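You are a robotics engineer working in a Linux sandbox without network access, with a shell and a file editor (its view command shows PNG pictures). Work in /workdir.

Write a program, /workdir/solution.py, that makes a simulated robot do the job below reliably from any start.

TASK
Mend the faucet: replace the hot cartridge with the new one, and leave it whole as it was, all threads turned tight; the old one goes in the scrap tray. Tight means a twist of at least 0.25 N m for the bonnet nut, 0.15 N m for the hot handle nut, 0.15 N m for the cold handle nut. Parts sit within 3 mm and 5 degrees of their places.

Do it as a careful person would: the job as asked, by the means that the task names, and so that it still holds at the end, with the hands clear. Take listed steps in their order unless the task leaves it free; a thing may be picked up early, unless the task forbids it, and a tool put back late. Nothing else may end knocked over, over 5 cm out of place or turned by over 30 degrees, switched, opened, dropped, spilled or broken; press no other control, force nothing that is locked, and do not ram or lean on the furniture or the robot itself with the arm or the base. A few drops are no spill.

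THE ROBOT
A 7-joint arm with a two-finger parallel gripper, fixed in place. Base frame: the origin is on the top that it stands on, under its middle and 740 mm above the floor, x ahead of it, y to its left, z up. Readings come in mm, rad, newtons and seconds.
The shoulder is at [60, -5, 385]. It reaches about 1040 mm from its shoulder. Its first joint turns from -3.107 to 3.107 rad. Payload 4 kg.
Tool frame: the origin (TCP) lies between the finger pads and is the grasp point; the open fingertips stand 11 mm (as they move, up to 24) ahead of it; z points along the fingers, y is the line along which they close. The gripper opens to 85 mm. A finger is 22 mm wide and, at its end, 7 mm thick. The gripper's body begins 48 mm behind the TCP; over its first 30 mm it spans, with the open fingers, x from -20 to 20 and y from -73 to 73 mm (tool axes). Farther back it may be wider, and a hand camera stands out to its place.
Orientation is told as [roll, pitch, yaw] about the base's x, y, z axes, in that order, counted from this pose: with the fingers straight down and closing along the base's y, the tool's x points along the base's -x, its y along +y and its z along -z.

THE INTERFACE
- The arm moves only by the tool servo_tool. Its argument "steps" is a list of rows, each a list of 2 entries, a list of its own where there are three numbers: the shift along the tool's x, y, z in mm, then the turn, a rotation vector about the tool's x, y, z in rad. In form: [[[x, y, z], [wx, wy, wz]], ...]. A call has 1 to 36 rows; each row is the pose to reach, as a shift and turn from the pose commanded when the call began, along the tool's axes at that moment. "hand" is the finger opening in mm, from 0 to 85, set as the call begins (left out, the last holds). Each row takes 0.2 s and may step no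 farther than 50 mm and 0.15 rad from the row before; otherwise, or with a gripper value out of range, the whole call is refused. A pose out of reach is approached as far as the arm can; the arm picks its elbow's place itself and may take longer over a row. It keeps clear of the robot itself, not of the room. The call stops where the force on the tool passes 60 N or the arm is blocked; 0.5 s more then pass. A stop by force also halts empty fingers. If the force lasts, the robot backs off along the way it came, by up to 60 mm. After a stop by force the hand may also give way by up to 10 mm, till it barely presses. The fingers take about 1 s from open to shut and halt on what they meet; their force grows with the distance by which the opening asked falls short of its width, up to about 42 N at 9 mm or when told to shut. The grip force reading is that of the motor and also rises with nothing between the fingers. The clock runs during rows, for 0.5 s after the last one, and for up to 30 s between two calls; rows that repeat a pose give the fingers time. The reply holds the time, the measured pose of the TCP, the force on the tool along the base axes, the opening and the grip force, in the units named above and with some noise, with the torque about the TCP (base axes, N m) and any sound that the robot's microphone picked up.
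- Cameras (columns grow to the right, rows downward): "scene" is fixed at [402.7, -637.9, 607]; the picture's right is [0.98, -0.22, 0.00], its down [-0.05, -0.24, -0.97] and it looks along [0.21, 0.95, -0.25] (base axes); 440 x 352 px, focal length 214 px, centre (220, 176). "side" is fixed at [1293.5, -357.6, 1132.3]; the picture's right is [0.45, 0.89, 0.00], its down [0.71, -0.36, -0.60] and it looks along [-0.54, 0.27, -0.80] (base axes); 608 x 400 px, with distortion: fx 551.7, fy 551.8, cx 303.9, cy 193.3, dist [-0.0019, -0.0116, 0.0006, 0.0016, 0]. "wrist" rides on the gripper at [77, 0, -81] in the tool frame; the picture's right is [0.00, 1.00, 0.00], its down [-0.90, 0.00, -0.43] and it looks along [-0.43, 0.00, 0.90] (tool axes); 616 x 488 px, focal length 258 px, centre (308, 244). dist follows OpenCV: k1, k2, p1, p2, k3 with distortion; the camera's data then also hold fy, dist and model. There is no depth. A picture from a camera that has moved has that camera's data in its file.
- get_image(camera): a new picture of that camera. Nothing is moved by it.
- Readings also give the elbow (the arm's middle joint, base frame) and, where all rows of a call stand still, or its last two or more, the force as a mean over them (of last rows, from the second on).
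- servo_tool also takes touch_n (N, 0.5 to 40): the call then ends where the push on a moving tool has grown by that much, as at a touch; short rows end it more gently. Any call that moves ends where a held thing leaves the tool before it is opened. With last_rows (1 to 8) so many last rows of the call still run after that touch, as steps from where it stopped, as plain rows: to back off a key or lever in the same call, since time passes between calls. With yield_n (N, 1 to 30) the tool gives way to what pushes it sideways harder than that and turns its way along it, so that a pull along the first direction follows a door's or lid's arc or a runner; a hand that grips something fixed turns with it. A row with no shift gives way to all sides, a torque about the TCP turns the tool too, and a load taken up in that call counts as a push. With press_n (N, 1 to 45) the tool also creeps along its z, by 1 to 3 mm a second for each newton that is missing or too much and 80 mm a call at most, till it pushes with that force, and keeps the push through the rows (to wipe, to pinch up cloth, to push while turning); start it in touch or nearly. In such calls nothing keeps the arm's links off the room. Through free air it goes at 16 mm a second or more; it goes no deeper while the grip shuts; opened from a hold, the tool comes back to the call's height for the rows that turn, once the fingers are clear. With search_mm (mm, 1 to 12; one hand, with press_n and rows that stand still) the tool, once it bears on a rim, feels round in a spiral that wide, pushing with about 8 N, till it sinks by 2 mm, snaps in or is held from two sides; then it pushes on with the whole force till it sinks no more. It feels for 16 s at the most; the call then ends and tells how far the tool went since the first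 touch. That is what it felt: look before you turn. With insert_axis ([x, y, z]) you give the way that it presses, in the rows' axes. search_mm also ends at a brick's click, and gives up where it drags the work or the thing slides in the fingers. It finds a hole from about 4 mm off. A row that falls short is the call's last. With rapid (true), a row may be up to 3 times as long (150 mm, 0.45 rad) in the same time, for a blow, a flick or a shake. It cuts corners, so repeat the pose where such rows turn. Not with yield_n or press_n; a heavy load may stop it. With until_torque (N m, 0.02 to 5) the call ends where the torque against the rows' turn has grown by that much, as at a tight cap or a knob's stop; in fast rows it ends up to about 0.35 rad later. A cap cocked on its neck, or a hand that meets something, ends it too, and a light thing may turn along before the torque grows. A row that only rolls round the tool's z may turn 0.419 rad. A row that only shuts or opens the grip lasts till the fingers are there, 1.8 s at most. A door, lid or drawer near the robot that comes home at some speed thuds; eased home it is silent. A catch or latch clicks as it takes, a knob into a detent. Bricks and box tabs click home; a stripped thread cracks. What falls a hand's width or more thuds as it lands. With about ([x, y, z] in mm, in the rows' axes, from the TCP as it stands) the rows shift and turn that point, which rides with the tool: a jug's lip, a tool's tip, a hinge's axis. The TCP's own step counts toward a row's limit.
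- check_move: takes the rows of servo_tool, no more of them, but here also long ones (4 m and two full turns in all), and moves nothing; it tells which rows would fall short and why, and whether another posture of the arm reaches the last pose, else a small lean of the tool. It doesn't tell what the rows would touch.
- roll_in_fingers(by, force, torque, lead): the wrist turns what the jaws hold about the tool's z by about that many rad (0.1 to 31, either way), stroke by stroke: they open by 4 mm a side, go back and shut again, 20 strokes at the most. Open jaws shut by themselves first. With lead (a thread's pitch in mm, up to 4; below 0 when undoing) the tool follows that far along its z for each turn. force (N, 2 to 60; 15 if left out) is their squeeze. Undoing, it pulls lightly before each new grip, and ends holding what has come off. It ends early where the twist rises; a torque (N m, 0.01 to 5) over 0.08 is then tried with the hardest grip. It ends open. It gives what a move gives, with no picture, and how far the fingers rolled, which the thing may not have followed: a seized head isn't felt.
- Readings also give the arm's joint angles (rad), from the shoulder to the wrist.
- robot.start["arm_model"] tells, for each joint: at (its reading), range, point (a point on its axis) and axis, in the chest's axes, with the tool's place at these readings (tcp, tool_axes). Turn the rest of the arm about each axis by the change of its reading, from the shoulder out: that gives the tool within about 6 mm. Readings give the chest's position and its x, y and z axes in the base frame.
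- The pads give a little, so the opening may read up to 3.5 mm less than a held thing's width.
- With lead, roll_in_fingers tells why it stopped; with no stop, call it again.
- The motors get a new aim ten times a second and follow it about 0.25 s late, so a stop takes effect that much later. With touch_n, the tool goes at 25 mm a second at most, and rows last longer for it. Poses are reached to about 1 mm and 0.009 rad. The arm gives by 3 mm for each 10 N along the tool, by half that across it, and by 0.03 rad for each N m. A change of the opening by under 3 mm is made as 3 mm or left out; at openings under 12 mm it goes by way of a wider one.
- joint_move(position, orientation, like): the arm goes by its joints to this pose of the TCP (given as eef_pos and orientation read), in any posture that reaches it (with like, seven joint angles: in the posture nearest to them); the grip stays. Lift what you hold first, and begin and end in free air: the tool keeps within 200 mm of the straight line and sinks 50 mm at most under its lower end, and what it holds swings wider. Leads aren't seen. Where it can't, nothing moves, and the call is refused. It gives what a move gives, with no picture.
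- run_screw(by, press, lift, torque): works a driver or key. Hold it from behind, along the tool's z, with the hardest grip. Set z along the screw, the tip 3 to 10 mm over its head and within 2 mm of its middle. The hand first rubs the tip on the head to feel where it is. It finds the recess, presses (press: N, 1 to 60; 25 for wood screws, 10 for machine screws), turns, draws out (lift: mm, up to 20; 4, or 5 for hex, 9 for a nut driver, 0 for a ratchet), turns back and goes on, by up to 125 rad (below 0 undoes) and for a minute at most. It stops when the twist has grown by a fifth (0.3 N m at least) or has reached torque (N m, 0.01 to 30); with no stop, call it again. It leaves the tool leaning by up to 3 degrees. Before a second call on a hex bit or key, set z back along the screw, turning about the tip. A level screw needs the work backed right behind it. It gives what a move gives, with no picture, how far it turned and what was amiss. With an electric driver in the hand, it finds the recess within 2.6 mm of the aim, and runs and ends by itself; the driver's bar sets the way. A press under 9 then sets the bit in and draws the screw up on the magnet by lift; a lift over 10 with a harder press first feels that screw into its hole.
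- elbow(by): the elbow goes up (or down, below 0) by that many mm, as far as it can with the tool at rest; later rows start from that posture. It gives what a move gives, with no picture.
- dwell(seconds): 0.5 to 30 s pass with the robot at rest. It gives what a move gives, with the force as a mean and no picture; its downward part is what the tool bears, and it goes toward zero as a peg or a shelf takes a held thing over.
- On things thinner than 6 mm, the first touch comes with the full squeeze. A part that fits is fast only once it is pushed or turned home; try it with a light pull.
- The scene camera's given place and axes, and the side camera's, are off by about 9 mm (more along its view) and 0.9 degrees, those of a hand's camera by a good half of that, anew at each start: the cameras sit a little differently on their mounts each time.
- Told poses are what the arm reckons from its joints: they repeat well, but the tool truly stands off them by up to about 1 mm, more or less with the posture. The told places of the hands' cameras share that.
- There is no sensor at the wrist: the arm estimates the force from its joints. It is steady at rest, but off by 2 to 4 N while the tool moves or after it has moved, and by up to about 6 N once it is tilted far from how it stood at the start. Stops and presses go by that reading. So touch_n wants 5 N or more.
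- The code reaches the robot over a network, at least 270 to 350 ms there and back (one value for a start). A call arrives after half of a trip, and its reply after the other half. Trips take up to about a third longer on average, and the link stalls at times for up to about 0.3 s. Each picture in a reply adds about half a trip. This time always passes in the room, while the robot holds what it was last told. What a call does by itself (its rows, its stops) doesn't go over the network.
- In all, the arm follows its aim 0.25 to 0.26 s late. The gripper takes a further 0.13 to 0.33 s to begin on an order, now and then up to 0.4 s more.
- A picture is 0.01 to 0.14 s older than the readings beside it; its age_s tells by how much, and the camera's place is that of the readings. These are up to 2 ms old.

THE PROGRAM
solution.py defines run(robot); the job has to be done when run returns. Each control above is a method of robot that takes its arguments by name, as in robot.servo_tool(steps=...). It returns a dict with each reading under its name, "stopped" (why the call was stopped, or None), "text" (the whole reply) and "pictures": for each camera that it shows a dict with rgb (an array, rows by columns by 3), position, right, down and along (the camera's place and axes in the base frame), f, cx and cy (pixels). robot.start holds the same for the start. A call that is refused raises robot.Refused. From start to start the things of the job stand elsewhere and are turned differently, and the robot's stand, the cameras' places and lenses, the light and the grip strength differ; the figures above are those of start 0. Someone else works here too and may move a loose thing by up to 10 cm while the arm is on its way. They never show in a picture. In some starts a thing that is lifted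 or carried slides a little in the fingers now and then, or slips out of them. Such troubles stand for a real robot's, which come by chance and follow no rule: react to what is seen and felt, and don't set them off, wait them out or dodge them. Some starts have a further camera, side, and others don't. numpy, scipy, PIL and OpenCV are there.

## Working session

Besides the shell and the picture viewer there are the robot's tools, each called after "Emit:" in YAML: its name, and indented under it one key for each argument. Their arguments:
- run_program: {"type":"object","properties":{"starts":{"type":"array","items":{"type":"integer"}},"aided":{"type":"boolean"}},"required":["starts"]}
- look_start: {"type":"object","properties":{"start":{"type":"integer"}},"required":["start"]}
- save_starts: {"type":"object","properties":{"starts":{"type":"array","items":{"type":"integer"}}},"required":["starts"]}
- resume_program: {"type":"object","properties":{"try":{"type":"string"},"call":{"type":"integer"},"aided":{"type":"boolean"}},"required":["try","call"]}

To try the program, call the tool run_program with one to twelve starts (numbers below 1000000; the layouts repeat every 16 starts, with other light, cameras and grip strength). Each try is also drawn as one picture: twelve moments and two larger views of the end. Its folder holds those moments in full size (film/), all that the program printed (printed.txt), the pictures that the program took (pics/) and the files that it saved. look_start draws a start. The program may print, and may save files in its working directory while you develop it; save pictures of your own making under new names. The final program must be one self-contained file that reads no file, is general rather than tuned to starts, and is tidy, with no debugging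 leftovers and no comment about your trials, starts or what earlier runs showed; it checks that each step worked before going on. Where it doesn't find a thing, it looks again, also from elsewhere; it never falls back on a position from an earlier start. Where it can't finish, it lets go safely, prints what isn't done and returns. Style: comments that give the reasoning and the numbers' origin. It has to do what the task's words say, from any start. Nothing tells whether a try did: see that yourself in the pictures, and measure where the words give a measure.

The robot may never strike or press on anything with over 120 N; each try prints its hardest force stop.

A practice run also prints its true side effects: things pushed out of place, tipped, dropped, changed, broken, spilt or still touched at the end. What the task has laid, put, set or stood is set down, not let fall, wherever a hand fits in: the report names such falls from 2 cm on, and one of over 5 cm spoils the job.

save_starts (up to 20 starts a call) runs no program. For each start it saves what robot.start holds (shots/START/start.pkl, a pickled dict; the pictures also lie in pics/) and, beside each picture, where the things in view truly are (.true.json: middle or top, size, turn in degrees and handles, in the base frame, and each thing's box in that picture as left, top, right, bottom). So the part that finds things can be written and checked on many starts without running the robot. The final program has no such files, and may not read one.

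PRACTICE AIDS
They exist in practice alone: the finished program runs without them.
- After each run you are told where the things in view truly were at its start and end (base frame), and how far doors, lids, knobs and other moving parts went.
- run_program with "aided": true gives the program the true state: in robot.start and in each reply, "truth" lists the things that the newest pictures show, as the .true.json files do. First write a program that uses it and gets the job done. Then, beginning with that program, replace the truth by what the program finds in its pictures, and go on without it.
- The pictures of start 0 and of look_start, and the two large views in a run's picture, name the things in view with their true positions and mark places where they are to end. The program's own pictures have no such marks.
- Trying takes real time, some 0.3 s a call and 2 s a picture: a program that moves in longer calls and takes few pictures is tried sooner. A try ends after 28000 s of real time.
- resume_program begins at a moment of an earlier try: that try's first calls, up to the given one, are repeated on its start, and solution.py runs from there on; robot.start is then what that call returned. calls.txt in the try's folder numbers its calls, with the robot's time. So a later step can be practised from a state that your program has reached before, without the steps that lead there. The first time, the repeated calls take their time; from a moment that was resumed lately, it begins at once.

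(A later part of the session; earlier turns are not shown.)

```bash
cd /workdir && sed -n 1,480p src/e_job.py
```

```text
# ---------------------------------------------------------------------------------------- planning

# What the hand keeps from other things: where there is room, where there is enough, and at the least.
ROOMY, ENOUGH, TIGHT = 15.0, 5.0, 2.0
# Above this height of the TCP the hand clears everything on the table, the leaflet (265) included.
HIGH = 340.0
LEANS = (0, 0.15, -0.15, 0.3, -0.3, 0.45, -0.45, -0.6, 0.65, 0.9)
RAKING_LEANS = (0, 0.2, -0.2, 0.4, -0.4, 0.6, -0.6, 0.8, 1.0, 1.15)
# Near the table the camera limits the lean to about -0.6 and the wrist to about 1.1. So a part is turned
# by a quarter at a time: taken at one of these leans and set down a quarter turn on.
TURNING = [(lean, 0, 0, True) for lean in (-0.55, -0.45, 1.02)]

# A way to take a part: the tool's pose, the grip, the room left to the hand, the attitude in which to set
# the part down, and whether that brings it nearer to being held upright and squarely.
Plan = namedtuple("Plan", "pose grip room rest direct")


def facing(point, roll, pitch=0.0):
    """Tool axes over a point; with roll 0 the camera is on the side away from the base."""
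    return tool_axes(bearing(point) + roll - np.pi, pitch)


def hand_at(point, roll=0.0, pitch=0.0):
    return pulled_into_reach(Pose(np.array(point, float), facing(point, roll, pitch)))


def hand_over(point, height):
    """A pose that shows the point between the fingertips and the picture's top."""
    def off_centre(pose):
        x, _, z = pose.into(point) - CAMERA
        return abs(np.arctan2(-x, z) - 0.25)

    return min((hand_at(vec(*point[:2], height), 0, pitch) for pitch in np.arange(-0.3, 0.71, 0.1)), key=off_centre)


class Bench:
    """Where the things are, and what room they leave."""

    def __init__(self, faucet):
        self.faucet = faucet
        self.tray = self.leaflet = self.table_edge = None
        # Where the parts belong, and where those are that are neither held nor lost.
        self.seats = {part: faucet.raised(part.seat) for part in COVERS + (OLD, NEW)}
        self.places = {part: self.seats[part] for part in COVERS + (OLD,)}
        # Where not to park a part, as (point, radius): it could not be taken directly there, or was in the way.
        self.bad_spots = []

    def on_valve(self, place):
        return np.linalg.norm((place.p - self.faucet.p)[:2]) < 15 and place.p[2] > 50 and place.tilt < 1

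    def under_deck(self, points):
        """Whether the deck's board lies over any of the points."""
        board = deck_board(self.faucet)
        return ((board.distance(points * [1, 1, 0] + board.top * UP) < 1) & (points[:, 2] < board.pose.p[2])).any()

    def in_tray(self, part):
        """All of it is within the walls."""
        x, y, z = abs(self.tray.into(self.places[part].out(part.points))).max(axis=0)
        return x < TRAY_HALF[0] and y < TRAY_HALF[1] and z < part.height + TRAY_RIM

    def solids(self, without=None):
        """All that stands on the table, but for one part."""
        return (ROBOT_STAND + faucet_solids(self.faucet)
                + (leaflet_solids(self.leaflet) if self.leaflet else [])
                + (tray_solids(self.tray) if self.tray else [])
                + [solid for part, place in self.places.items() if part is not without for solid in part.solids(place)])

    def tops(self):
        """What a fallen part can lie on."""
        return [TABLE, tray_floor(self.tray), deck_board(self.faucet)]

    # -- recognising

    def suspects(self, views, part):
        """Points where the pictures show something unknown, the most striking first."""
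        xs, ys = np.arange(-420, 720, 3.0), np.arange(self.table_edge + 12, 420, 3.0)
        grid = self.faucet.out(np.stack([*np.meshgrid(xs, ys), np.zeros((len(ys), len(xs)))], axis=-1))
        solids = self.solids(without=part) + [tray_floor(self.tray)]
        found = [spot for top in self.tops() for spot in odd_spots(views, grid, top, min(part.size, 22), solids)]
        return [point for _, point in sorted(found, key=lambda spot: -spot[0]) if np.linalg.norm(point) < 1000]

    def identify(self, views, part, guesses):
        """The best fit that starts from one of these places. On the valve it may rise, elsewhere slide."""
        def free(place):
            yaw = [0.15 * UP] if part.spoke or not on_end(place) else []
            return freedoms([5 * UP] if self.on_valve(place) else 3 * np.eye(3)[:2], yaw)

        fits = [refine(views, part, guess, free(guess), self.solids(without=part)) for guess in guesses]
        return max(fits, key=lambda fit: fit.score, default=NO_FIT)

    def refit(self, views, part):
        """The best fit within 20 mm of the part's noted place."""
        place, shifts = self.places[part], level_grid(np.zeros(3), 20, 2.0).reshape(-1, 3)
        best = shifts[sum(Sketch(view, part, place).score(freedoms(shifts), 1) for view in views).argmax()]
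        return self.identify(views, part, [place, place.shifted(best)])

    def neighbours(self, part):
        """The loose parts within a hand's half width of this one, nearest first."""
        middle = self.places[part].out(part.middle)
        gaps = {other: np.linalg.norm(place.out(other.middle) - middle) - other.radius - part.radius
                for other, place in self.places.items() if other is not part and not self.on_valve(place)}
        return sorted((other for other in gaps if gaps[other] < 55), key=gaps.get)

    def loosen(self, views, part, fit):
        """A part that leans on something fits clearly better once it is free to tilt and rise."""
        turns = 0.2 * fit.place.R.T[:2 + bool(part.spoke)]
        loose = refine(views, part, fit.place, freedoms(4 * np.eye(3), turns), self.solids(without=part))
        sunk = fit.place.out(part.points)[:, 2].min() - loose.place.out(part.points)[:, 2].min()
        return loose if loose.score > 1.15 * fit.score and sunk < 3 else fit

    def fit_at(self, views, part, point):
        """The best fit of the part at rest on whatever lies under the point."""
        tops = [max((top for top in self.tops()
                     if top.top < point[2] and top.distance(vec(*point[:2], top.top)) < part.overhang),
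                    key=lambda top: top.top)]
        # A cartridge can also lie across the mouth of the empty valve.
        mouth = post(self.faucet, 0, 0, 12, 55, BORE_TOP - 4)
        tops += [mouth] if part not in COVERS and mouth.distance(point) < 35 else []
        return max((self.fit_on(views, part, point, top) for top in tops), key=lambda fit: fit.score)

    def fit_on(self, views, part, point, top):
        """The best fit of the part on a top near the point: flat on it, or else propped against something."""
        def best(guesses):
            # A corner of the deck or the stand can match an outline too; such a fit reaches deep into it.
            fits = (self.identify(views, part, [guess]) for guess in guesses)
            return max((fit for fit in fits if clearance(hard, [fit.place], part.points) > -6),
                       key=lambda fit: fit.score, default=NO_FIT)

        spot, solids = vec(*point[:2], top.top), self.solids(without=part)
        board, hard = deck_board(self.faucet), deck_solids(self.faucet) + ROBOT_STAND
        views = views_of(views, point, solids)
        guesses = scan(views, part, part.attitudes, spot, top, solids)
        if top is TABLE and board.distance(point) < 60:
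            # It may lie partly under the deck; what that hides must not count against it.
            screened = [replace(view, screens=(board,)) for view in views]
            guesses += scan(screened, part, part.attitudes, spot, top, solids)
        fit = best(guesses + [part.turned_over(guess) for guess in guesses[:part.cup]])
        if fit.agreement > CLEAR_MATCH:
            return fit
        leaning = best(scan(views, part, propped(part, spot, solids), spot, top, solids))
        better = leaning.score > 1.15 * max(fit.score, 0)
        return leaning if better and abs(clearance(solids, [leaning.place], part.points)) < 8 else fit

    def mistaken(self, views, part, place):
        """Whether it is the other cartridge, which has the same shape, that is at this place."""
        other = self.places.get({OLD: NEW, NEW: OLD}.get(part))
        nearby = other and not self.on_valve(other) and np.linalg.norm(other.p - place.p) < 180
        return bool(nearby) and looks_new(views, place, faucet_solids(self.faucet)) != (part is NEW)

    def fit_on_valve(self, views, part):
        """It may have dropped back over the stem, unless what it would hide there shows better than it does."""
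        seat = self.seats[part]
        views = views_of(views, seat.out(part.height * UP), [])
        standing = [attitude for attitude in part.attitudes if attitude[2, 2] > 0.9] if views else []
        fit = self.identify(views, part, [Pose(seat.p + rise * UP, R) for rise in (2, 12) for R in standing[::2]])
        if fit.place and part not in COVERS:
            fit = self.loosen(views, part, fit)
        hidden = [(other, place) for other, place in self.places.items()
                  if other is not part and fit.place and part.contains(fit.place.into(place.out(other.middle)))]
        return fit if all(self.identify(views, other, [place]).score < fit.score for other, place in hidden) else NO_FIT

    # -- ways for the hand

    def keeps_off_wall(self, pose):
        """The arm's links reach up to 95 mm from the line between its joints; a lean swings the elbow aside."""
        elbows = [elbow_of(pose, share * min(np.pi - pose.tilt, 0.5)) for share in (-0.6, 0, 0.6)]
        return wall_gap(self.faucet, np.linspace(elbows, wrist_of(pose), 4)) > 110

    def route(self, start, goal, points, roll):
        """Rows up, across and down for the points that ride on the tool, as low as the things on the way allow."""
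        solids = self.solids() + [TABLE]
        for height in np.arange(min(start.p[2], goal.p[2]), HIGH + 120, 20):
            a, b = (pulled_into_reach(pose.raised(max(height - pose.p[2], 0))) for pose in (start, goal))
            across = [a] + sweep(a, b, 22, roll)
            if clearance(solids, across, points) >= 10 and all(map(self.keeps_off_wall, across[1:])):
                return straight(start, a, 20) + across + straight(b, goal, 20)
        raise Mishap("there is no free way for the hand")

    def vantage(self, point, roll, distance):
        """A pose that shows the point just beyond the fingertips, from this far or as near as there is room."""
        solids = self.solids() + [TABLE]
        for farther, pitch in product(np.arange(0, 250, 30), (0, 0.3)):
            R = facing(point, roll, pitch)
            pose = pulled_into_reach(Pose(point - R @ (CAMERA + (distance + farther) * vec(-0.3, 0, 0.95)), R))
            if clearance(solids, [pose], hand_points(85)) > 25:
                return pose if self.keeps_off_wall(pose.raised(40)) else None
        return None

    def room_for(self, pose, grip):
        """What the open hand keeps from other things on its way to the pose."""
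        hover = pose.backed(grip.way_in)
        if not (in_reach(pose) and self.keeps_off_wall(pose.raised(100)) and self.keeps_off_wall(hover)):
            return -np.inf
        way = [pose, pose.backed(grip.way_in / 2), hover, hover.raised(30), hover.raised(70)]
        return min(clearance(self.solids(without=grip.part), way, hand_points(grip.opening)), ROOMY)

    # -- grips

    def plan(self, part, place, lean, aside=0.0, higher=0.0, turning=False, spare=12):
        """The best yaw for a grip of this kind, or None. The fingers close level and square to the part's axis."""
        tilt = place.tilt
        quarters = int(tilt > 2) if turning else round(tilt / (TURN / 4))
        if part.spoke:
            # Level pads hold it between its spokes. Leaning ones would ride over those, so they take their ends.
            first, count = place.yaw + (tilt < STANDING and not lean) * TURN / 8, 4
        else:
            # A cover that lies is short enough to be moved by its two faces too.
            sides = 4 if part in COVERS and abs(place.axis[2]) < 0.1 and not turning else 2
            first, count = (place.yaw, 24) if on_end(place) else (np.arctan2(*place.axis[1::-1]), sides)
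        plans = []
        for yaw in first + np.arange(count) * TURN / count:
            R = tool_axes(yaw, lean)
            sideways = unit((R[:, 0] * (0.5 - lean) if on_end(place) else place.axis) * [1, 1, 0])
            # The handle cannot lie on its side; set on edge a little past upright, it tips onto its underside.
            turn = rot(swing(place.axis, (UP, unit(sideways + 0.25 * UP * bool(part.spoke)), -UP)[quarters]))
            pose, grip = grip_on(part, place, R, aside, higher, turn[2])
            grip = grip._replace(spare=spare)
            hand, body = pose.out(hand_points(round(grip.width))), place.out(part.points)
            # The spokes of a propped handle may stand too steeply for level pads.
            fits = not part.spoke or on_end(place) or abs(R[:, 1] @ place.R[:, :2]).max() > 0.9
            if fits and all((hand @ up).min() > (body @ up).min() for up in (UP, turn[2])):
                direct = turning or (tilt < STANDING and not (lean or aside or higher))
                plans.append(Plan(pose, grip, self.room_for(pose, grip), turn @ place.R, direct))
        return max(plans, key=lambda plan: self.merit(plan, part in (HANDLE, BELL) and tilt < STANDING), default=None)

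    def merit(self, plan, keeps_yaw):
        """Enough room comes first. A part that goes back turned as it was needs room for this grip on its seat too."""
        pose, grip, room = plan[:3]
        at_seat = self.room_for(self.seats[grip.part] @ grip.held.inverse(), grip) if keeps_yaw else 0
        return min(room, ENOUGH), room + max(at_seat, 0) / 2 - lean_and_roll(pose)[1] ** 2

    def strongest_plan(self, part, place):
        """The grip that leans the wrist nearest to the base, where its own weight loads the shoulder least."""
        grips = [grip_on(part, place, facing(place.p, roll, lean), higher=8)
                 for lean, roll in product(np.arange(0, 0.91, 0.05), np.arange(-0.6, 0.61, 0.15))]
        plans = (Plan(pose, grip, self.room_for(pose, grip), place.R, False)
                 for pose, grip in sorted(grips, key=lambda option: stretch(wrist_of(option[0]))))
        return next((plan for plan in plans if plan.room >= ENOUGH), None)

    def plans(self, part, place):
        """Ways to take the part that leave the hand some room: direct ones, then ever more awkward ones."""
        # Stretched out to 690 the arm lifts only 13 N, and a cartridge's seals may hold with more.
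        if part not in COVERS and self.on_valve(place) and stretch(place.p) > 520:
            yield from filter(None, [self.strongest_plan(part, place)])
            return
        standing = place.tilt < STANDING
        turning, asides = [] if standing else TURNING, (0,) if part.spoke else (0, 6, -6)
        holds = [(0, 10) if standing and part.height > 50 else (0,)]
        # A cartridge's body just fits under the deck. Pulled by the shank it would cock and jam there.
        if part not in COVERS and standing and self.under_deck(place.out(part.points)):
            holds.insert(0, (-24,))
        for highers, (spare, least) in product(holds, ((12, ENOUGH), (5, TIGHT))):
            kinds = sorted(product(LEANS, asides, highers), key=lambda kind: np.abs(kind) @ [1, 1 / 25, 1 / 30])
            plans = (self.plan(part, place, *kind, spare=spare) for kind in turning + kinds)
            yield from (plan for plan in plans if plan and plan.room >= least)

    def openness(self, part, points):
        """How far these points are from other things, from an edge to fall over and from the limits of easy reach."""
        board = deck_board(self.faucet)
        on_deck = points[0, 2] > board.top
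        spots = points * [1, 1, 0] + on_deck * board.top * UP
        # Whatever overhangs counts as a tall block, so that each step from under it is a gain.
        roofs = [ROBOT_STAND[2], spout_run(self.faucet)] + [board] * (not on_deck)
        roofs += leaflet_solids(self.leaflet)[:1] if self.leaflet else []
        solids = [solid for solid in self.solids(without=part) if solid.top > spots[0, 2] + 4]
        solids += [towering(roof) for roof in roofs]
        limits = [self.faucet.into(spots)[:, 1] - self.table_edge, stretch(spots) - 240, 730 - stretch(spots)]
        limits += [-10 * (towering(board).distance(spots) + 12)] * int(on_deck)
        return np.min([solid.distance(spots + height * UP) for solid in solids for height in (5, 45)] + limits, axis=0)

    def strokes(self, part, place):
        """Where the fingertips start, whether they pinch the part, their stroke, and how far the part goes with it.

        From behind, shut fingers push a part. From on top they can only roll it, half as far as they go themselves.
        A cover can also be pinched at its waist or by a spoke and dragged, and so can a lying cartridge anywhere.
        """
        body, waist = place.out(part.points), place.out(part.waist * UP)
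        for way, gain in product(ring(1, 12), (20, 40)):
            behind = waist - (((waist - body) @ way).max() + 14) * way
            yield vec(*behind[:2], body[:, 2].min() + 4), False, (gain + 4) * way, gain * way
        holds = [part.waist * UP] + list(ring(part.radius - 5, 4, part.waist)) * bool(part.spoke)
        if not on_end(place):
            for side, behind in product((1, -1), part.radius * vec(0.9, 0.5, 0)):
                way = side * unit(np.cross(place.axis, UP))
                yield waist - behind * way + 0.8 * part.radius * UP, False, (2 * behind + 14) * way, (behind + 7) * way
            holds += [] if part in COVERS else [height * UP for height in (3, 45, 62, 75)]
        for hold, way, gain in product(holds, ring(1, 12), (10, 25, 50, 100)):
            yield place.out(hold), True, gain * way, gain * way

    def reaches(self, part, place, point, pinch):
        """Tool poses that have the fingertips on a point, or the pads round it, the plainest first: (pose, opening)."""
        solids, body = self.solids(without=part), place.out(part.points)
        # Pads that meet a spoke or a cartridge up to about 45 degrees askew swing the light part square.
        length = (point - place.out(part.middle)) / 25 if part.spoke else place.axis * (part not in COVERS)
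        corner = vec(*point[:2], max(point[2] - 12, body[:, 2].min() + 3)) if pinch else point
        rolls = sorted(np.arange(-9, 10) * TURN / 24, key=abs)
        for aside, lean, roll in product((0, 8, -8) if pinch else (0,), RAKING_LEANS, rolls):
            R = facing(point, roll, lean)
            tips = corner + aside * unit(R[:, 0] * [1, 1, 0]) + PAD_HALF * np.sign(lean) * R[:, 0]
            pose = Pose(tips - tip_lead(0) * R[:, 2], R)
            x, y, z = pose.into(np.vstack([point, body])).T
            opening = round(2 * abs(y[(abs(x) < PAD_HALF + 4) & (z < tip_lead(0) + 4)]).max() + 8) if pinch else 0
            catches = abs(x[0]) < PAD_HALF - 2 and z[0] < tip_lead(0) - 2 and abs(R[:, 1] @ length) < 0.75
            if ((catches or not pinch) and opening <= 85 and in_reach(pose)
                    and clearance(solids, [pose], hand_points(opening)) > TIGHT):
                yield pose, opening

    def ways_to_rake(self, part, place):
        """For a part that cannot be gripped: the strokes that free it most, each with a pose for its start."""
        solids, waist, reaches = self.solids(without=part), place.out([part.waist * UP]), {}
        options = list(self.strokes(part, place))
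        gains = self.openness(part, waist + [gain for *_, gain in options]) - self.openness(part, waist)
        touching = min(clearance(solids, [place], part.points), 0) - 1
        for index in np.argsort(-gains, kind="stable")[:np.sum(gains > 3)]:
            point, pinch, stroke, gain = options[index]
            if clearance(solids, straight(place, place.shifted(gain), 5), part.points) < touching:
                continue
            if tuple(point) not in reaches:
                reaches[tuple(point)] = list(self.reaches(part, place, point, pinch))
            for pose, opening in reaches[tuple(point)]:
                hover, end = pose.backed(40), pose.shifted(stroke)
                rows = [hover, pose.backed(20), *straight(pose, end, 20), end.backed(20), end.backed(40)]
                if (all(map(in_reach, rows)) and self.keeps_off_wall(hover.raised(60))
                        and clearance(solids, rows + [hover.raised(50)], hand_points(opening)) > TIGHT):
                    yield pose, stroke, gain, opening
                    break

    # -- places to put things

    def stances(self, grip, place):
        """Tool poses with the held part at the place, at any yaw that will do, best first: (pose, room)."""
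        # The handle and the bell go back turned as they were, unless the wrist cannot turn that far.
        as_it_was = grip.part in (HANDLE, BELL) and self.on_valve(place)
        count, weight = 4 if as_it_was and grip.part.spoke else 24, 6 if as_it_was else 1
        options = []
        for spin in wrap(np.arange(count) * TURN / count):
            pose = leaned_into_reach(place.spun(spin, place.out(grip.part.middle)) @ grip.held.inverse())
            room = self.room_for(pose, grip)
            options.append((weight * abs(spin) + lean_and_roll(pose)[1] ** 2 - room, pose, room))
        return [option[1:] for option in sorted(options, key=lambda option: option[0])]

    def free_spots(self, part, near):
        """Places on the table, best first: near the point, with room all round, and where nothing gets lost."""
        grid = np.array(list(product(np.arange(-400, 601, 15), np.arange(self.table_edge + 52, 320, 15), [0.0])))
        spots = self.faucet.out(grid)
        solids = self.solids(without=part) + [tray_floor(self.tray), STAND_ZONE]
        # The hand needs room over the new cartridge while all the rest stands about.
        solids += [post(self.places[NEW], 0, 0, 50, 0, 80)] if part is not NEW and NEW in self.places else []
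        room = np.min([solid.distance(spots + height * UP) for solid in solids for height in (5, 50)], axis=0)
        reach = stretch(spots)
        cost = np.linalg.norm((spots - near)[:, :2], axis=1) + 3 * np.maximum(70 - room, 0)
        # What falls or tips over may roll a hand's length: off the table or, if it is low enough, under the deck.
        cost += 3 * np.maximum(130 - (grid[:, 1] - self.table_edge), 0)
        if part is not BELL:
            cost += 2 * np.maximum(130 - block(self.faucet, (0, VALVE_SPACING), (-50, 50), (0, 1)).distance(spots), 0)
        for point, radius in self.bad_spots:
            cost += 600 * (np.linalg.norm((spots - point)[:, :2], axis=1) < radius)
        usable = (room > 45) & (reach > REACH[0] + 15) & (reach < REACH[1] - 40)
        return spots[usable][np.argsort(cost[usable])]

    def table_stances(self, grip, rest, near):
        """For each free spot, the tool poses that rest the held part there."""
        for spot in self.free_spots(grip.part, near):
            yield [pose for pose, room in self.stances(grip, grip.part.resting(rest, spot)) if room >= 10]

    def parkings(self, grip, rest, near):
        """Tool poses that rest the held part on the table; first those from where it can be taken directly."""
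        leads_on, second_best, third_best = {}, [], []

        def handy(place):
            if grip.part.spoke and not on_end(place):
                place = upright(place.p * [1, 1, 0])
            for kind in [(0,)] if place.tilt < STANDING else TURNING:
                plan = self.plan(grip.part, place, *kind)
                if plan and plan.room >= 8:
                    # Whether there is room to set the part down again after a turn only depends on the lean.
                    if kind not in leads_on:
                        leads_on[kind] = kind not in TURNING or any(self.table_stances(plan.grip, plan.rest, near))
                    if leads_on[kind]:
                        return True
            return False

        for poses in self.table_stances(grip, rest, near):
            # Unless it ends upright, the way that it points decides whether it can be turned further.
            for pose in poses[:1] if rest[2, 2] > 0.9 else poses:
                place = pose @ grip.held
                # On its side it may roll a little once it is let go.
                rolled = [] if on_end(place) else [place.shifted(way * np.cross(place.axis, UP)) for way in (20, -20)]
                if not handy(place):
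                    third_best.append(pose)
                elif not all(map(handy, rolled)):
                    second_best.append(pose)
                else:
                    yield pose
        yield from second_best + third_best

    def tray_stances(self, grip, rest):
        """Tool poses that rest the held part in the tray, from its middle outward."""
        spots = np.array(list(product((0, -20, 20, -40, 40), (0, -13, 13, -26, 26), [TRAY_FLOOR])))
        for spot in spots[np.argsort(np.linalg.norm(spots, axis=1))]:
            pose, room = self.stances(grip, grip.part.resting(rest, self.tray.out(spot)))[0]
            if room >= 8 and clearance(self.solids(without=grip.part), [pose], grip.body) >= 8:
                yield pose

    def way_out(self, start, grip):
        """Rows that lift the held part by 60 mm, first sideways where something overhangs it."""
        start = start.raised(0 if self.under_deck(start.out(grip.body)) else 3)
        solids, hand, options = self.solids(), hand_points(round(grip.width)), []
        for shift in np.vstack([np.zeros(3)] + [ring(distance, 12) for distance in (10, 25, 45)]):
            aside = start.shifted(shift)
            rows = straight(start, aside, 5) + straight(aside, pulled_into_reach(aside.raised(60)), 10)
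            room = min(clearance(solids, rows, hand), clearance(solids, rows, grip.body) + 4, 8)
            above = min(clearance(solids, rows[-6:] + [rows[-1].raised(50)], grip.body), 8)
            options.append((room + above - 0.03 * np.linalg.norm(shift), rows))
        return [start] + max(options, key=lambda option: option[0])[1]


# --------------------------------------------------------------------------------------------- job

# Both threads take four turns. A stroke of the wrist goes from this roll to its opposite.
THREAD_TURNS, STROKE_ROLL = 4, 2.2
# The score that earns a close look, and the score that counts there, for each mm of a part's size. That is
# half of what a part has in shadow.
HINT, EVIDENCE = 30.0, 5.0
# A held part may slide down unnoticed, by up to about the length of the pads; this much is kept free under it.
SLIDE = 35.0


class Job:
    """The robot at its work."""

    def __init__(self, robot):
        self.arm = Arm(robot)
        self.mount_error = ORIGIN
        # The part that is being dealt with, the grip on it, and the attitude in which to set it down.
        self.bench = self.part = self.grip = self.rest = None
        # Pairs of parts of which the first has been moved out of the second one's way.
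        self.moved = set()

    # -- moving and looking

    def route(self, goal):
        """Rows to the goal that keep the hand, and what it holds, off all things."""
        points = hand_points(round(self.arm.opening))
        if self.grip:
            points = np.vstack([points, self.grip.body, self.grip.body - (SLIDE - 10) * self.arm.aim.R[2]])
        return self.bench.route(self.arm.aim, goal, points, self.arm.roll)

    def travel(self, goal):
        """Goes to the goal through free air, with the arm in its plain posture."""
        for _ in range(2):
            if self.arm.contorted:
                self.arm.unfold(self.bench.faucet.out([VALVE_SPACING / 2, 0, 0]))
            self.arm.glide(self.route(goal))
            # Only with the fingers down does the work need the whole of the wrist's roll.
            if not self.arm.contorted or goal.axis[2] > -0.95:
                break

    def manages(self, pose, grip=None):
        """Whether the arm could go to the pose and back out. With the fingers down, its model is enough to tell."""
        if pose.axis[2] < -0.98:
            return True
        with suppress(Mishap):
            above, below = pulled_into_reach(pose.raised(SLIDE + 5)), pose.raised(-4)
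            out = pulled_into_reach(pose.backed(grip.way_in if grip else 30))
            return self.arm.can_follow(self.route(above) + straight(above, below, 15) + straight(below, out, 15))
        return False

    def look(self):
        return View(self.arm.picture(), self.arm.pose, self.arm.opening, self.mount_error)

    def look_from(self, pose):
        """Until the faucet is found there is no plan of the table; the poses then are high over everything."""
        if self.bench:
            self.travel(pose)
        else:
            self.arm.glide(sweep(self.arm.aim, pose, 35, self.arm.roll))
        return self.look()
```

```bash
cd /workdir && sed -n 481,800p src/e_job.py
```

```text
    def look_round(self, point, distance):
        """Pictures of the point from three sides, as far as there is room for the hand."""
        rolls = vec(1.4, 0, -1.4) * (1 if self.arm.roll > 0 else -1)
        poses = [self.bench.vantage(point, roll, distance) for roll in rolls]
        return [self.look_from(pose) for pose in poses if pose]

    def find_faucet(self):
        """Looks from the start, then from ahead of the base, in a widening round."""
        def lookouts():
            yield self.look()
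            for angle, roll in ((0, 0), (0, -1.3), (0, 1.3), (-0.5, 0), (0.5, 0), (1, 0), (-1, 0)):
                yield self.look_from(hand_at(vec(60 + 400 * np.cos(angle), 400 * np.sin(angle), HIGH + 20), roll, 0.3))

        for view in lookouts():
            for guess in spot_faucet(view):
                overviews = self.measure_faucet(guess)
                if overviews:
                    return overviews
        raise Failure("the faucet was not found")

    def measure_faucet(self, guess):
        """Calibrates on the index discs, from high up along the deck and then from all round the hot one."""
        sightings = []

        def sight(pose):
            view = self.look_from(pose)
            for disc, colour in ((HOT_DISC, view.red), (COLD_DISC, view.blue)):
                for centre in find_discs(view, colour, guess.out(disc), 40)[:1]:
                    sightings.append((view, disc, view.project(centre)))
            return view

        overviews = [sight(hand_over(guess.out([x, 0, 0]), HIGH)) for x in (340, 120, -80)]
        if len(sightings) < 3:
            return None
        self.mount_error, guess, _ = calibrate(sightings, guess)
        close_ups = [sight(hand_at(guess.out([0, 0, height]), roll)) for roll, height in
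                     ((-1, 290), (-1.4, 240), (-2.1, 180), (-1.05, 180), (0, 180), (1.05, 180), (2.1, 180), (1.4, 240))]
        self.mount_error, faucet, miss = calibrate(sightings, guess)
        if miss > 1.5 or len(sightings) < 8:
            return None
        overviews, close_ups = ([replace(view, mount_error=self.mount_error) for view in views]
                                for views in (overviews, close_ups))
        self.bench, self.arm.faucet = Bench(faucet), faucet
        # The handle turns freely on the stem, so the way that its spokes point has to be noted.
        guesses = [self.bench.seats[HANDLE].spun(yaw, faucet.p) for yaw in np.arange(-0.6, 0.7, 0.4)]
        fit = max((refine(close_ups[1:], HANDLE, guess, freedoms([UP], [0.2 * UP]), NUT.solids(self.bench.seats[NUT]))
                   for guess in guesses), key=lambda fit: fit.score)
        self.bench.seats[HANDLE] = self.bench.places[HANDLE] = upright(guesses[0].p, fit.place.yaw)
        return overviews

    def survey(self):
        """Finds the faucet, and then the rest, first in the pictures that were taken from high up."""
        views = self.find_faucet()
        bench = self.bench
        bench.table_edge = find_table_edge(views, bench.faucet)
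        self.find_leaflet(views)
        self.find_tray(views, bench.faucet.out([150, 50, 0]), 450)
        if not self.find_in(views, NEW, []):
            self.search(NEW, bench.faucet.out([250, 0, 0]))

    def find_leaflet(self, views):
        """It only has to be kept clear of, so the job goes on if further looks show none either."""
        faucet = self.bench.faucet
        closer = ([self.look_from(hand_over(faucet.out([x, 120, 0]), HIGH))] for x in (200, -50))
        for leaflet, score in (find_leaflet(pictures, faucet) for pictures in chain([views], closer)):
            if score > 0.3:
                self.bench.leaflet = leaflet
                return

    def find_tray(self, views, near, within):
        """Seeks the tray near a point in these pictures, then from elsewhere. Half its border has to show."""
        lookouts = [self.bench.faucet.out([x, y, 0]) for x in (450, 150, -200) for y in (0, 200)]
        while True:
            tray, score = find_tray(views, near, within)
            if score > 0.5:
                self.bench.tray = tray
                return
            if not lookouts:
                raise Failure("the scrap tray was not found")
            near, within = lookouts.pop(0), 250
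            views = [self.look_from(hand_over(near, HIGH))]

    def examine(self, part, guess):
        """Looks closely at a place from three sides, and notes the part's place if it is there."""
        bench, middle = self.bench, guess.out(part.middle)
        bench.places[part] = guess
        views = self.look_round(middle, 175)
        del bench.places[part]
        fit = bench.fit_on_valve(views, part) if bench.on_valve(guess) else bench.fit_at(views, part, middle)
        if fit.score < HINT:
            return False
        fit = bench.loosen(views, part, fit)
        # What is half hidden can only give half the evidence.
        if fit.score < EVIDENCE * min(part.size, 22) * np.clip(fit.shown / 0.7, 0.5, 1) or fit.agreement < MATCH:
            return False
        if bench.mistaken(views, part, fit.place):
            return False
        # On the valve the stem hides the hole's edge, but what has dropped back over the stem has not turned over.
        overturned = part.spoke and not bench.on_valve(fit.place) and shows_underside(views, fit.place)
        bench.places[part] = part.turned_over(fit.place) if overturned else fit.place
        # It may have pushed others aside.
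        for other in bench.neighbours(part):
            fit = bench.refit(views, other)
            if fit.agreement > CLEAR_MATCH and fit.shown > 0.5:
                bench.places[other] = fit.place
        return True

    def find_in(self, views, part, tried):
        """Examines the two likeliest places of the part in these pictures, apart from those tried before."""
        def new(point):
            return all(np.linalg.norm(point - other) > 30 for other in tried)

        bench = self.bench
        fits = [bench.fit_at(views, part, point) for point in list(filter(new, bench.suspects(views, part)))[:5]]
        for fit in sorted(fits + [bench.fit_on_valve(views, part)], key=lambda fit: -fit.score)[:2]:
            if fit.score > HINT and new(fit.place.out(part.middle)):
                if self.examine(part, fit.place):
                    return True
                tried.append(fit.place.out(part.middle))
        return False

    def search(self, part, near):
        """Looks for a lost part round this point, then over the rest of the table."""
        bench, tried = self.bench, []
        bench.places.pop(part, None)
        grid = bench.faucet.out(list(product(np.arange(-300, 601, 200), (bench.table_edge + 60, 90, 250), [0])))
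        room = np.min([solid.distance(grid) for solid in bench.solids() + [STAND_ZONE] if solid.top > 100], axis=0)
        grid = grid[(np.linalg.norm(grid, axis=1) < 900) & (room > 30)]
        for centre in [near * [1, 1, 0], *sorted(grid, key=lambda point: np.linalg.norm(point - near))]:
            views = self.look_round(centre, 290)
            if views and self.find_in(views, part, tried):
                return
        raise Failure(f"the {part.name} was not found")

    def relocate(self, part):
        """Looks closely at the part's noted place, and searches if it is not there."""
        place = self.bench.places[part]
        if not self.examine(part, place):
            self.search(part, place.out(part.middle))

    def track(self, part):
        """Notes where the part is now; True if one picture from here showed it within 20 mm of its noted place."""
        place, fit = self.bench.places[part], self.bench.refit([self.look()], part)
        if fit.shown < 0.3:
            return True
        if fit.agreement > MATCH:
            self.bench.places[part] = fit.place
        else:
            self.search(part, place.out(part.middle))
        return fit.agreement > MATCH

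    # -- taking and leaving

    def hover(self, pose, grip):
        """Opens the fingers and brings them just short of the part."""
        self.arm.grip(grip.opening)
        self.travel(pulled_into_reach(pose.backed(grip.way_in)))

    def go_round(self, pose, grip):
        """From above the part to the pose, with the open fingers round it."""
        self.arm.settle(pulled_into_reach(pose.backed(grip.way_in - 4)))
        if self.arm.feel(pose, 8, 4):
            raise Mishap("the fingers met something on their way to it")

    def close_on(self, width):
        """Shuts the fingers; the opening tells whether they have the part. The pads give by up to 3.5 mm."""
        self.arm.grip(0)
        if abs(self.arm.opening - width) > 5:
            raise Mishap(f"the fingers closed to {self.arm.opening:.0f} mm, not to {width:.0f}")

    def carry(self, grip, rest):
        """From here on the part rides with the hand."""
        self.grip, self.rest, self.arm.load = grip, rest, grip.part
        del self.bench.places[grip.part]

    def let_go(self, place):
        """Leaves the held part at this place, and draws the fingers off it."""
        grip, self.grip, self.arm.load = self.grip, None, None
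        self.bench.places[grip.part] = place
        self.arm.grip(grip.opening)
        self.back_off(grip.way_in)

    def back_off(self, distance):
        goal = pulled_into_reach(self.arm.aim.backed(distance))
        self.arm.line(goal, 10)
        if np.linalg.norm(self.arm.pose.p - goal.p) > 2:
            self.arm.settle(goal)

    def rake(self, part):
        """Draws a part some way out of its corner with the fingertips."""
        place = self.bench.places[part]
        for pose, stroke, gain, opening in self.bench.ways_to_rake(part, place):
            if self.manages(pose):
                self.arm.grip(opening)
                self.travel(pose.backed(40))
                self.arm.settle(pose.backed(36))
                self.arm.feel(pose.raised(-1), 8)
                self.arm.grip(0)
                self.arm.feel(self.arm.aim.shifted(stroke), 20, 4)
                self.arm.grip(opening)
                self.bench.places[part] = place.shifted(gain)
                return self.back_off(40)
        raise Failure(f"the hand cannot get at the {part.name}")

    def make_room(self, part):
        """Moves the nearest neighbour that can be gripped, unless it has been moved for this before; else the part."""
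        bench = self.bench
        for other in bench.neighbours(part):
            if other is not OLD and (other, part) not in self.moved and any(bench.plans(other, bench.places[other])):
                self.moved.add((other, part))
                bench.bad_spots.append((bench.places[part].out(part.middle), 150))
                self.take(other)
                return self.park()
        self.rake(part)

    def plans(self, part):
        return (plan for plan in self.bench.plans(part, self.bench.places[part]) if self.manages(plan.pose, plan.grip))

    def approach(self, part, suits):
        """Comes to rest just over the part, wherever it has got to, and returns the plan for taking it.

        That is the first plan that suits, or else the first of all. A loose part can be moved by someone else
        while the hand is on its way, so it is looked at once more from there.
        """
        places, plan = self.bench.places, True
        for _ in range(10):
            self.part = part
            # A fallen part is taken at a lean, from where the camera sees it too flatly to place it.
            if places[part].tilt > STANDING or not plan:
                self.relocate(part)
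            plan = next(chain(filter(suits, self.plans(part)), self.plans(part)), None)
            if plan is None:
                self.make_room(part)
                continue
            self.hover(plan.pose, plan.grip)
            if self.bench.on_valve(places[part]) or places[part].tilt > STANDING:
                return plan
            before = places[part].out(part.points)
            if self.track(part) and np.linalg.norm(places[part].out(part.points) - before, axis=1).max() < 5:
                return plan._replace(pose=places[part] @ plan.grip.held.inverse())
        raise Mishap("it was never where it had been seen")

    def take(self, part, suits=bool):
        """Picks the part up as it lies; True if it is then held upright and squarely."""
        place = self.bench.places[part]
        if self.bench.on_valve(place) and part.lead:
            self.unscrew(part)
            self.lift_off()
            return True
        plan = self.approach(part, suits)
        self.go_round(plan.pose, plan.grip)
        self.close_on(plan.grip.width)
        # The pads have brought the part to their middle; a picture tells where it sits along them.
        tool, place = self.arm.pose, self.bench.places[part]
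        place = place.shifted(-tool.into(place.out(part.middle))[1] * tool.R[:, 1])
        if not self.bench.on_valve(place) and place.tilt < STANDING:
            free = freedoms([2 * np.cross(tool.R[:, 1], UP)], [0.08 * UP] if part.spoke else [])
            fit = refine([self.look()], part, place, free)
            place = fit.place if fit.agreement > MATCH else place
        self.carry(plan.grip._replace(held=tool.inverse() @ place), rot(swing(place.axis, plan.rest[:, 2])) @ place.R)
        self.lift_off()
        return plan.direct and place.tilt < STANDING

    def lift_off(self):
        """Raises the held part clear of where it sat."""
        start, place = self.arm.aim, self.arm.aim @ self.grip.held
        if not self.bench.on_valve(place):
            return self.arm.glide(self.bench.way_out(start, self.grip))
        # Carefully at first: the cartridge's seals hold it for 15 mm, and a cover has little play on the stem.
        rise = max(self.entry(self.grip.part) + 14 - place.p[2], 0)
        if not self.arm.shove(min(rise, 18), 45):
            self.let_go(place)
            raise Mishap("it sticks on the valve")
        self.arm.line(leaned_into_reach(start.raised(rise)), 8)

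    @staticmethod
    def entry(part):
        """The height that its foot passes as it leaves the valve: the stem's top, or the bore's."""
        return STEM_TOP if part in COVERS else BORE_TOP

    def set_down(self, pose):
        """Lowers the held part until it bears, however it sits in the fingers, and lets go."""
        self.travel(pulled_into_reach(pose.raised(SLIDE + 5)))
        self.arm.settle(pulled_into_reach(pose.raised(SLIDE)))
        if not self.arm.feel(leaned_into_reach(pose.raised(-16))):
            raise Mishap("it did not come to rest where it should")
        self.let_go((self.arm.pose @ self.grip.held).raised(pose.p[2] - self.arm.pose.p[2]))

    def first_manageable(self, poses, grip):
        return next((pose for pose in islice(poses, 60) if self.manages(pose, grip)), None)

    def park(self):
        """Sets the held part down on the table, turned as planned or else as it is, and notes its place."""
        part = self.grip.part
        for rest in (self.rest, (self.arm.aim @ self.grip.held).R):
            pose = self.first_manageable(self.bench.parkings(self.grip, rest, self.arm.aim.p), self.grip)
            if pose:
                self.set_down(pose)
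                # What was set down at a lean may tip or roll, and the camera sees it too flatly from there.
                return self.track(part) if pose.axis[2] < -0.98 else self.relocate(part)
        raise Failure(f"there is no room on the table for the {part.name}")

    # -- the threads

    def on_thread(self, part, place, roll):
        """The tool's pose on a threaded part with the wrist at this roll, and the grip."""
        return grip_on(part, place, facing(place.p, roll))

    def regrip(self, part, roll, raised):
        """Lets the threaded part be, rolls the wrist back and grips it again."""
        self.arm.grip(part.width + 9)
        self.arm.stroke(self.arm.roll - roll)
        self.arm.settle(self.on_thread(part, self.bench.seats[part].raised(raised), roll)[0])
        self.close_on(part.width)

    def unscrew(self, part):
        """Turns until the thread is run out and a light pull lifts the part."""
        seat = self.bench.seats[part]
        pose, grip = self.on_thread(part, seat, -STROKE_ROLL)
```

```bash
cd /workdir && sed -n 801,1031p src/e_job.py
```

```text
        self.hover(pose.raised(self.bench.places[part].p[2] - seat.p[2]), grip)
        self.go_round(pose, grip)
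        self.close_on(part.width)
        for turned in 2 * STROKE_ROLL * np.arange(1, 12):
            self.arm.stroke(-2 * STROKE_ROLL, part.lead)
            raised, pose = part.lead * min(turned / TURN, THREAD_TURNS), self.arm.aim
            if turned > THREAD_TURNS * TURN:
                if not self.arm.feel(leaned_into_reach(pose.raised(6)), 8, 1.5):
                    place = seat.raised(raised).spun(turned, seat.p)
                    return self.carry(grip._replace(held=pose.inverse() @ place), place.R)
                self.arm.line(pose)
            self.regrip(part, -STROKE_ROLL, raised)
        raise Failure(f"the {part.name} does not come off")

    def screw_on(self, part):
        """Quick strokes to just short of the seat; the rest is left to the twist."""
        left = (THREAD_TURNS - 0.15) * TURN
        while True:
            angle = min(self.arm.roll + STROKE_ROLL, left)
            self.arm.stroke(angle, part.lead)
            left -= angle
            if left < 0.01:
                return
            self.regrip(part, STROKE_ROLL, part.lead * left / TURN)

    def twist_home(self, part, place, angle):
        """Tightens until the nut has twice stood 1.6 times the task's twist; 1.2 times if the pads slip."""
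        stood = 0
        for margin in (1.6, 1.6, 1.6, 1.2, 1.2, 1.2):
            pose, grip = self.on_thread(part, place, 1.0)
            self.arm.grip(part.width + 9)
            self.arm.stroke(self.arm.roll - 1.0)
            self.arm.settle(pose)
            stood += self.arm.twist(angle, margin * part.tight, part.lead)
            if stood == 2:
                break
        self.back_off(grip.way_in)
        if stood < 2:
            raise Mishap("it did not get tight")

    # -- putting on

    def check_grip(self):
        """A slide along the pads shows as a shift up or down the picture; a still part's fit keeps to 0.4 mm."""
        view, place = self.look(), self.arm.pose @ self.grip.held
        fit = refine([view], self.grip.part, place, freedoms([4 * view.tool.R[:, 0]]))
        if fit.agreement < MATCH or np.linalg.norm(fit.place.p - place.p) > 1.2:
            raise Mishap("it has slid in the fingers")

    def put_on(self, part):
        """Lowers the held part over the stem, or into the valve, until it bears."""
        place = self.bench.seats[part].raised(part.lead * THREAD_TURNS)
        rise = self.entry(part) - place.p[2]
        self.travel(leaned_into_reach(self.bench.stances(self.grip, place)[0][0].raised(rise + SLIDE)))
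        self.check_grip()
        pose, _ = self.bench.stances(self.grip, place)[0]
        self.arm.settle(leaned_into_reach(pose.raised(rise + 6)))
        # The cartridge bears on its seals 15 mm before it is home.
        early = 18 if part is NEW else 2
        for _ in range(4):
            self.arm.feel(leaned_into_reach(pose.raised(-6)), 6, 2.5)
            if self.arm.pose.p[2] < pose.p[2] + early:
                return
            # The fits are under 1 mm, so it may have caught on an edge: feel round for the hole, then centre again.
            self.arm.find_hole()
            self.arm.follow([leaned_into_reach(pose.raised(self.arm.pose.p[2] - pose.p[2] + 1.5))])
        if self.arm.pose.p[2] > pose.p[2] + early + 4:
            raise Mishap("it did not go on")

    def check_stem(self):
        """Touches the stem with the shut fingers; their height then tells whether the cartridge is home."""
        self.arm.grip(0)
        self.arm.feel(leaned_into_reach(self.arm.aim.backed(-35)))
        top = self.arm.pose.out([0, 0, tip_lead(0)])[2]
        self.back_off(20)
        if abs(top - STEM_TOP) > 2.5:
            raise Mishap(f"its stem ends {top - STEM_TOP:.1f} mm from where it should")

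    def check_seat(self, part):
        """The part is on the stem, so one picture tells its height."""
        seat = self.bench.seats[part]
        fit = self.bench.identify([self.look()], part, [seat])
        if fit.agreement < MATCH or abs(fit.place.p[2] - seat.p[2]) > 2.5 or abs(wrap(fit.place.yaw - seat.yaw)) > 0.06:
            raise Mishap("it does not sit in its place")

    # -- the steps

    def take_off(self, part):
        """Brings a cover from the faucet to the table, unless it has fallen there."""
        while self.bench.places[part].out(part.points)[:, 2].min() > TRAY_RIM:
            self.take(part)
            self.park()

    def scrap(self, part):
        """Sets the part down in the tray, with a grip that reaches there."""
        bench = self.bench
        if not bench.in_tray(part):
            self.take(part, lambda plan: self.first_manageable(bench.tray_stances(plan.grip, plan.rest), plan.grip))
            self.set_down(self.over_tray())
            self.track(part)
        if not bench.in_tray(part):
            raise Mishap("it did not stay in the tray")

    def over_tray(self):
        """Carries the part to the tray, wherever that has got to, and returns the pose that sets it down there."""
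        bench, before = self.bench, None
        for _ in range(5):
            pose = self.first_manageable(bench.tray_stances(self.grip, self.rest), self.grip)
            if pose is None:
                raise Mishap("this grip does not reach into the tray")
            if before and np.linalg.norm(bench.tray.p - before.p) < 8:
                return pose
            before = bench.tray
            self.find_tray([self.look_from(pulled_into_reach(pose.raised(70)))], before.p, 130)
        raise Mishap("the tray was not where it had been seen")

    def take_squarely(self, part):
        """A part that has fallen or stands in a corner is first set up on a free spot."""
        def turns(rest):
            return abs(rest[2, 2] - place.R[2, 2]) > 0.5

        def suits(plan):
            parkings = self.bench.parkings(plan.grip, plan.rest, plan.pose.p)
            return not turns(plan.rest) or self.first_manageable(parkings, plan.grip)

        for _ in range(15):
            place = self.bench.places[part]
            if self.take(part, suits):
                return
            if not turns(self.rest):
                self.bench.bad_spots.append((self.arm.aim.p, 40))
            self.park()
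        raise Failure(f"the {part.name} could not be set upright")

    def fit(self, part):
        """Puts a part on the valve, screws or presses it home, and checks that it is there."""
        self.take_squarely(part)
        self.put_on(part)
        if part.lead:
            self.grip = self.arm.load = None
            self.bench.places[part] = self.bench.seats[part]
            self.screw_on(part)
            self.twist_home(part, self.bench.seats[part], 4.0)
        else:
            if part is NEW:
                self.arm.shove(-30, 35)
            self.let_go(self.bench.seats[part])
        if part is NEW:
            self.check_stem()
        else:
            self.check_seat(part)

    def check_cold(self):
        """The cold nut was not undone, but it has to be tight as well."""
        place = self.bench.faucet @ upright([VALVE_SPACING, 0, NUT.seat])
        pose, grip = self.on_thread(NUT, place, 1.0)
        self.hover(pose, grip)
        self.go_round(pose, grip)
        self.twist_home(NUT, place, 0.4)

    def free_hand(self):
        """Parks what is still held and backs away from what is not; True if a part was parked."""
        if self.arm.holds:
            self.lift_off()
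            self.park()
            return True
        lost, self.grip, self.arm.load = self.grip, None, None
        if lost and self.arm.opening > 3:
            # The fingers have caught something else, so that is lowered until it bears.
            self.arm.feel(self.arm.aim.raised(-self.arm.aim.p[2]))
        self.arm.grip(min(self.arm.opening + 20, 85))
        # Back along the fingers, unless that takes the arm toward the wall or beyond its reach.
        goal = self.arm.aim.backed(45)
        if not (self.bench and in_reach(goal) and self.bench.keeps_off_wall(goal)):
            goal = pulled_into_reach(self.arm.aim.raised(45))
        self.arm.line(goal, 10)
        return False

    def persist(self, name, step, *parts):
        """Runs a step; after a mishap it frees the hand, finds the step's part again and starts over."""
        self.part = parts[0] if parts else None
        for attempt in range(12):
            try:
                if attempt:
                    # A part that has fallen needs a moment to come to rest.
                    self.arm.wait(2)
                    near = self.arm.pose.p
                    if self.free_hand():
                        # It may have been taken the wrong way up, which only a close look tells.
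                        self.relocate(self.part)
                    elif self.part:
                        self.search(self.part, near)
                return step(*parts)
            except Mishap as mishap:
                print(f"While {name}: {mishap}.")
        raise Failure("twelve attempts went wrong")

    def steps(self):
        """The job: what each step is called, the step, and its part."""
        return ([("finding the things", self.survey)]
                + [(f"taking off the {part.name}", self.take_off, part) for part in COVERS]
                + [("scrapping the old cartridge", self.scrap, OLD)]
                + [(f"fitting the {part.name}", self.fit, part) for part in (NEW,) + COVERS[::-1]]
                + [("checking the cold handle nut", self.check_cold)])

    def stand_clear(self):
        """Leaves the hand empty and high. What cannot be parked is lowered until it bears before it is let go."""
        with suppress(Exception):
            if self.grip:
                self.free_hand()
        self.arm.load = None
        if self.grip:
            self.arm.feel(self.arm.aim.raised(-self.arm.aim.p[2]))
        self.arm.grip(min(self.arm.opening + 20, 85))
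        back = pulled_into_reach(self.arm.aim.backed(40))
        high = pulled_into_reach(back.raised(max(HIGH - back.p[2], 0)))
        self.arm.follow(straight(self.arm.aim, back, 10) + straight(back, high, 20))


def run(robot):
    """Does the job, or as much of it as can be done, and leaves the hand clear."""
    job = Job(robot)
    to_do = job.steps()
    try:
        while to_do:
            job.persist(*to_do[0])
            to_do.pop(0)
        print("The faucet is mended.")
    except Exception as problem:  # whatever it was, the hand still has to let go safely
        print(f"Stopped: {problem}. Not done: {', '.join(name for name, *_ in to_do)}.")
    job.stand_clear()
```

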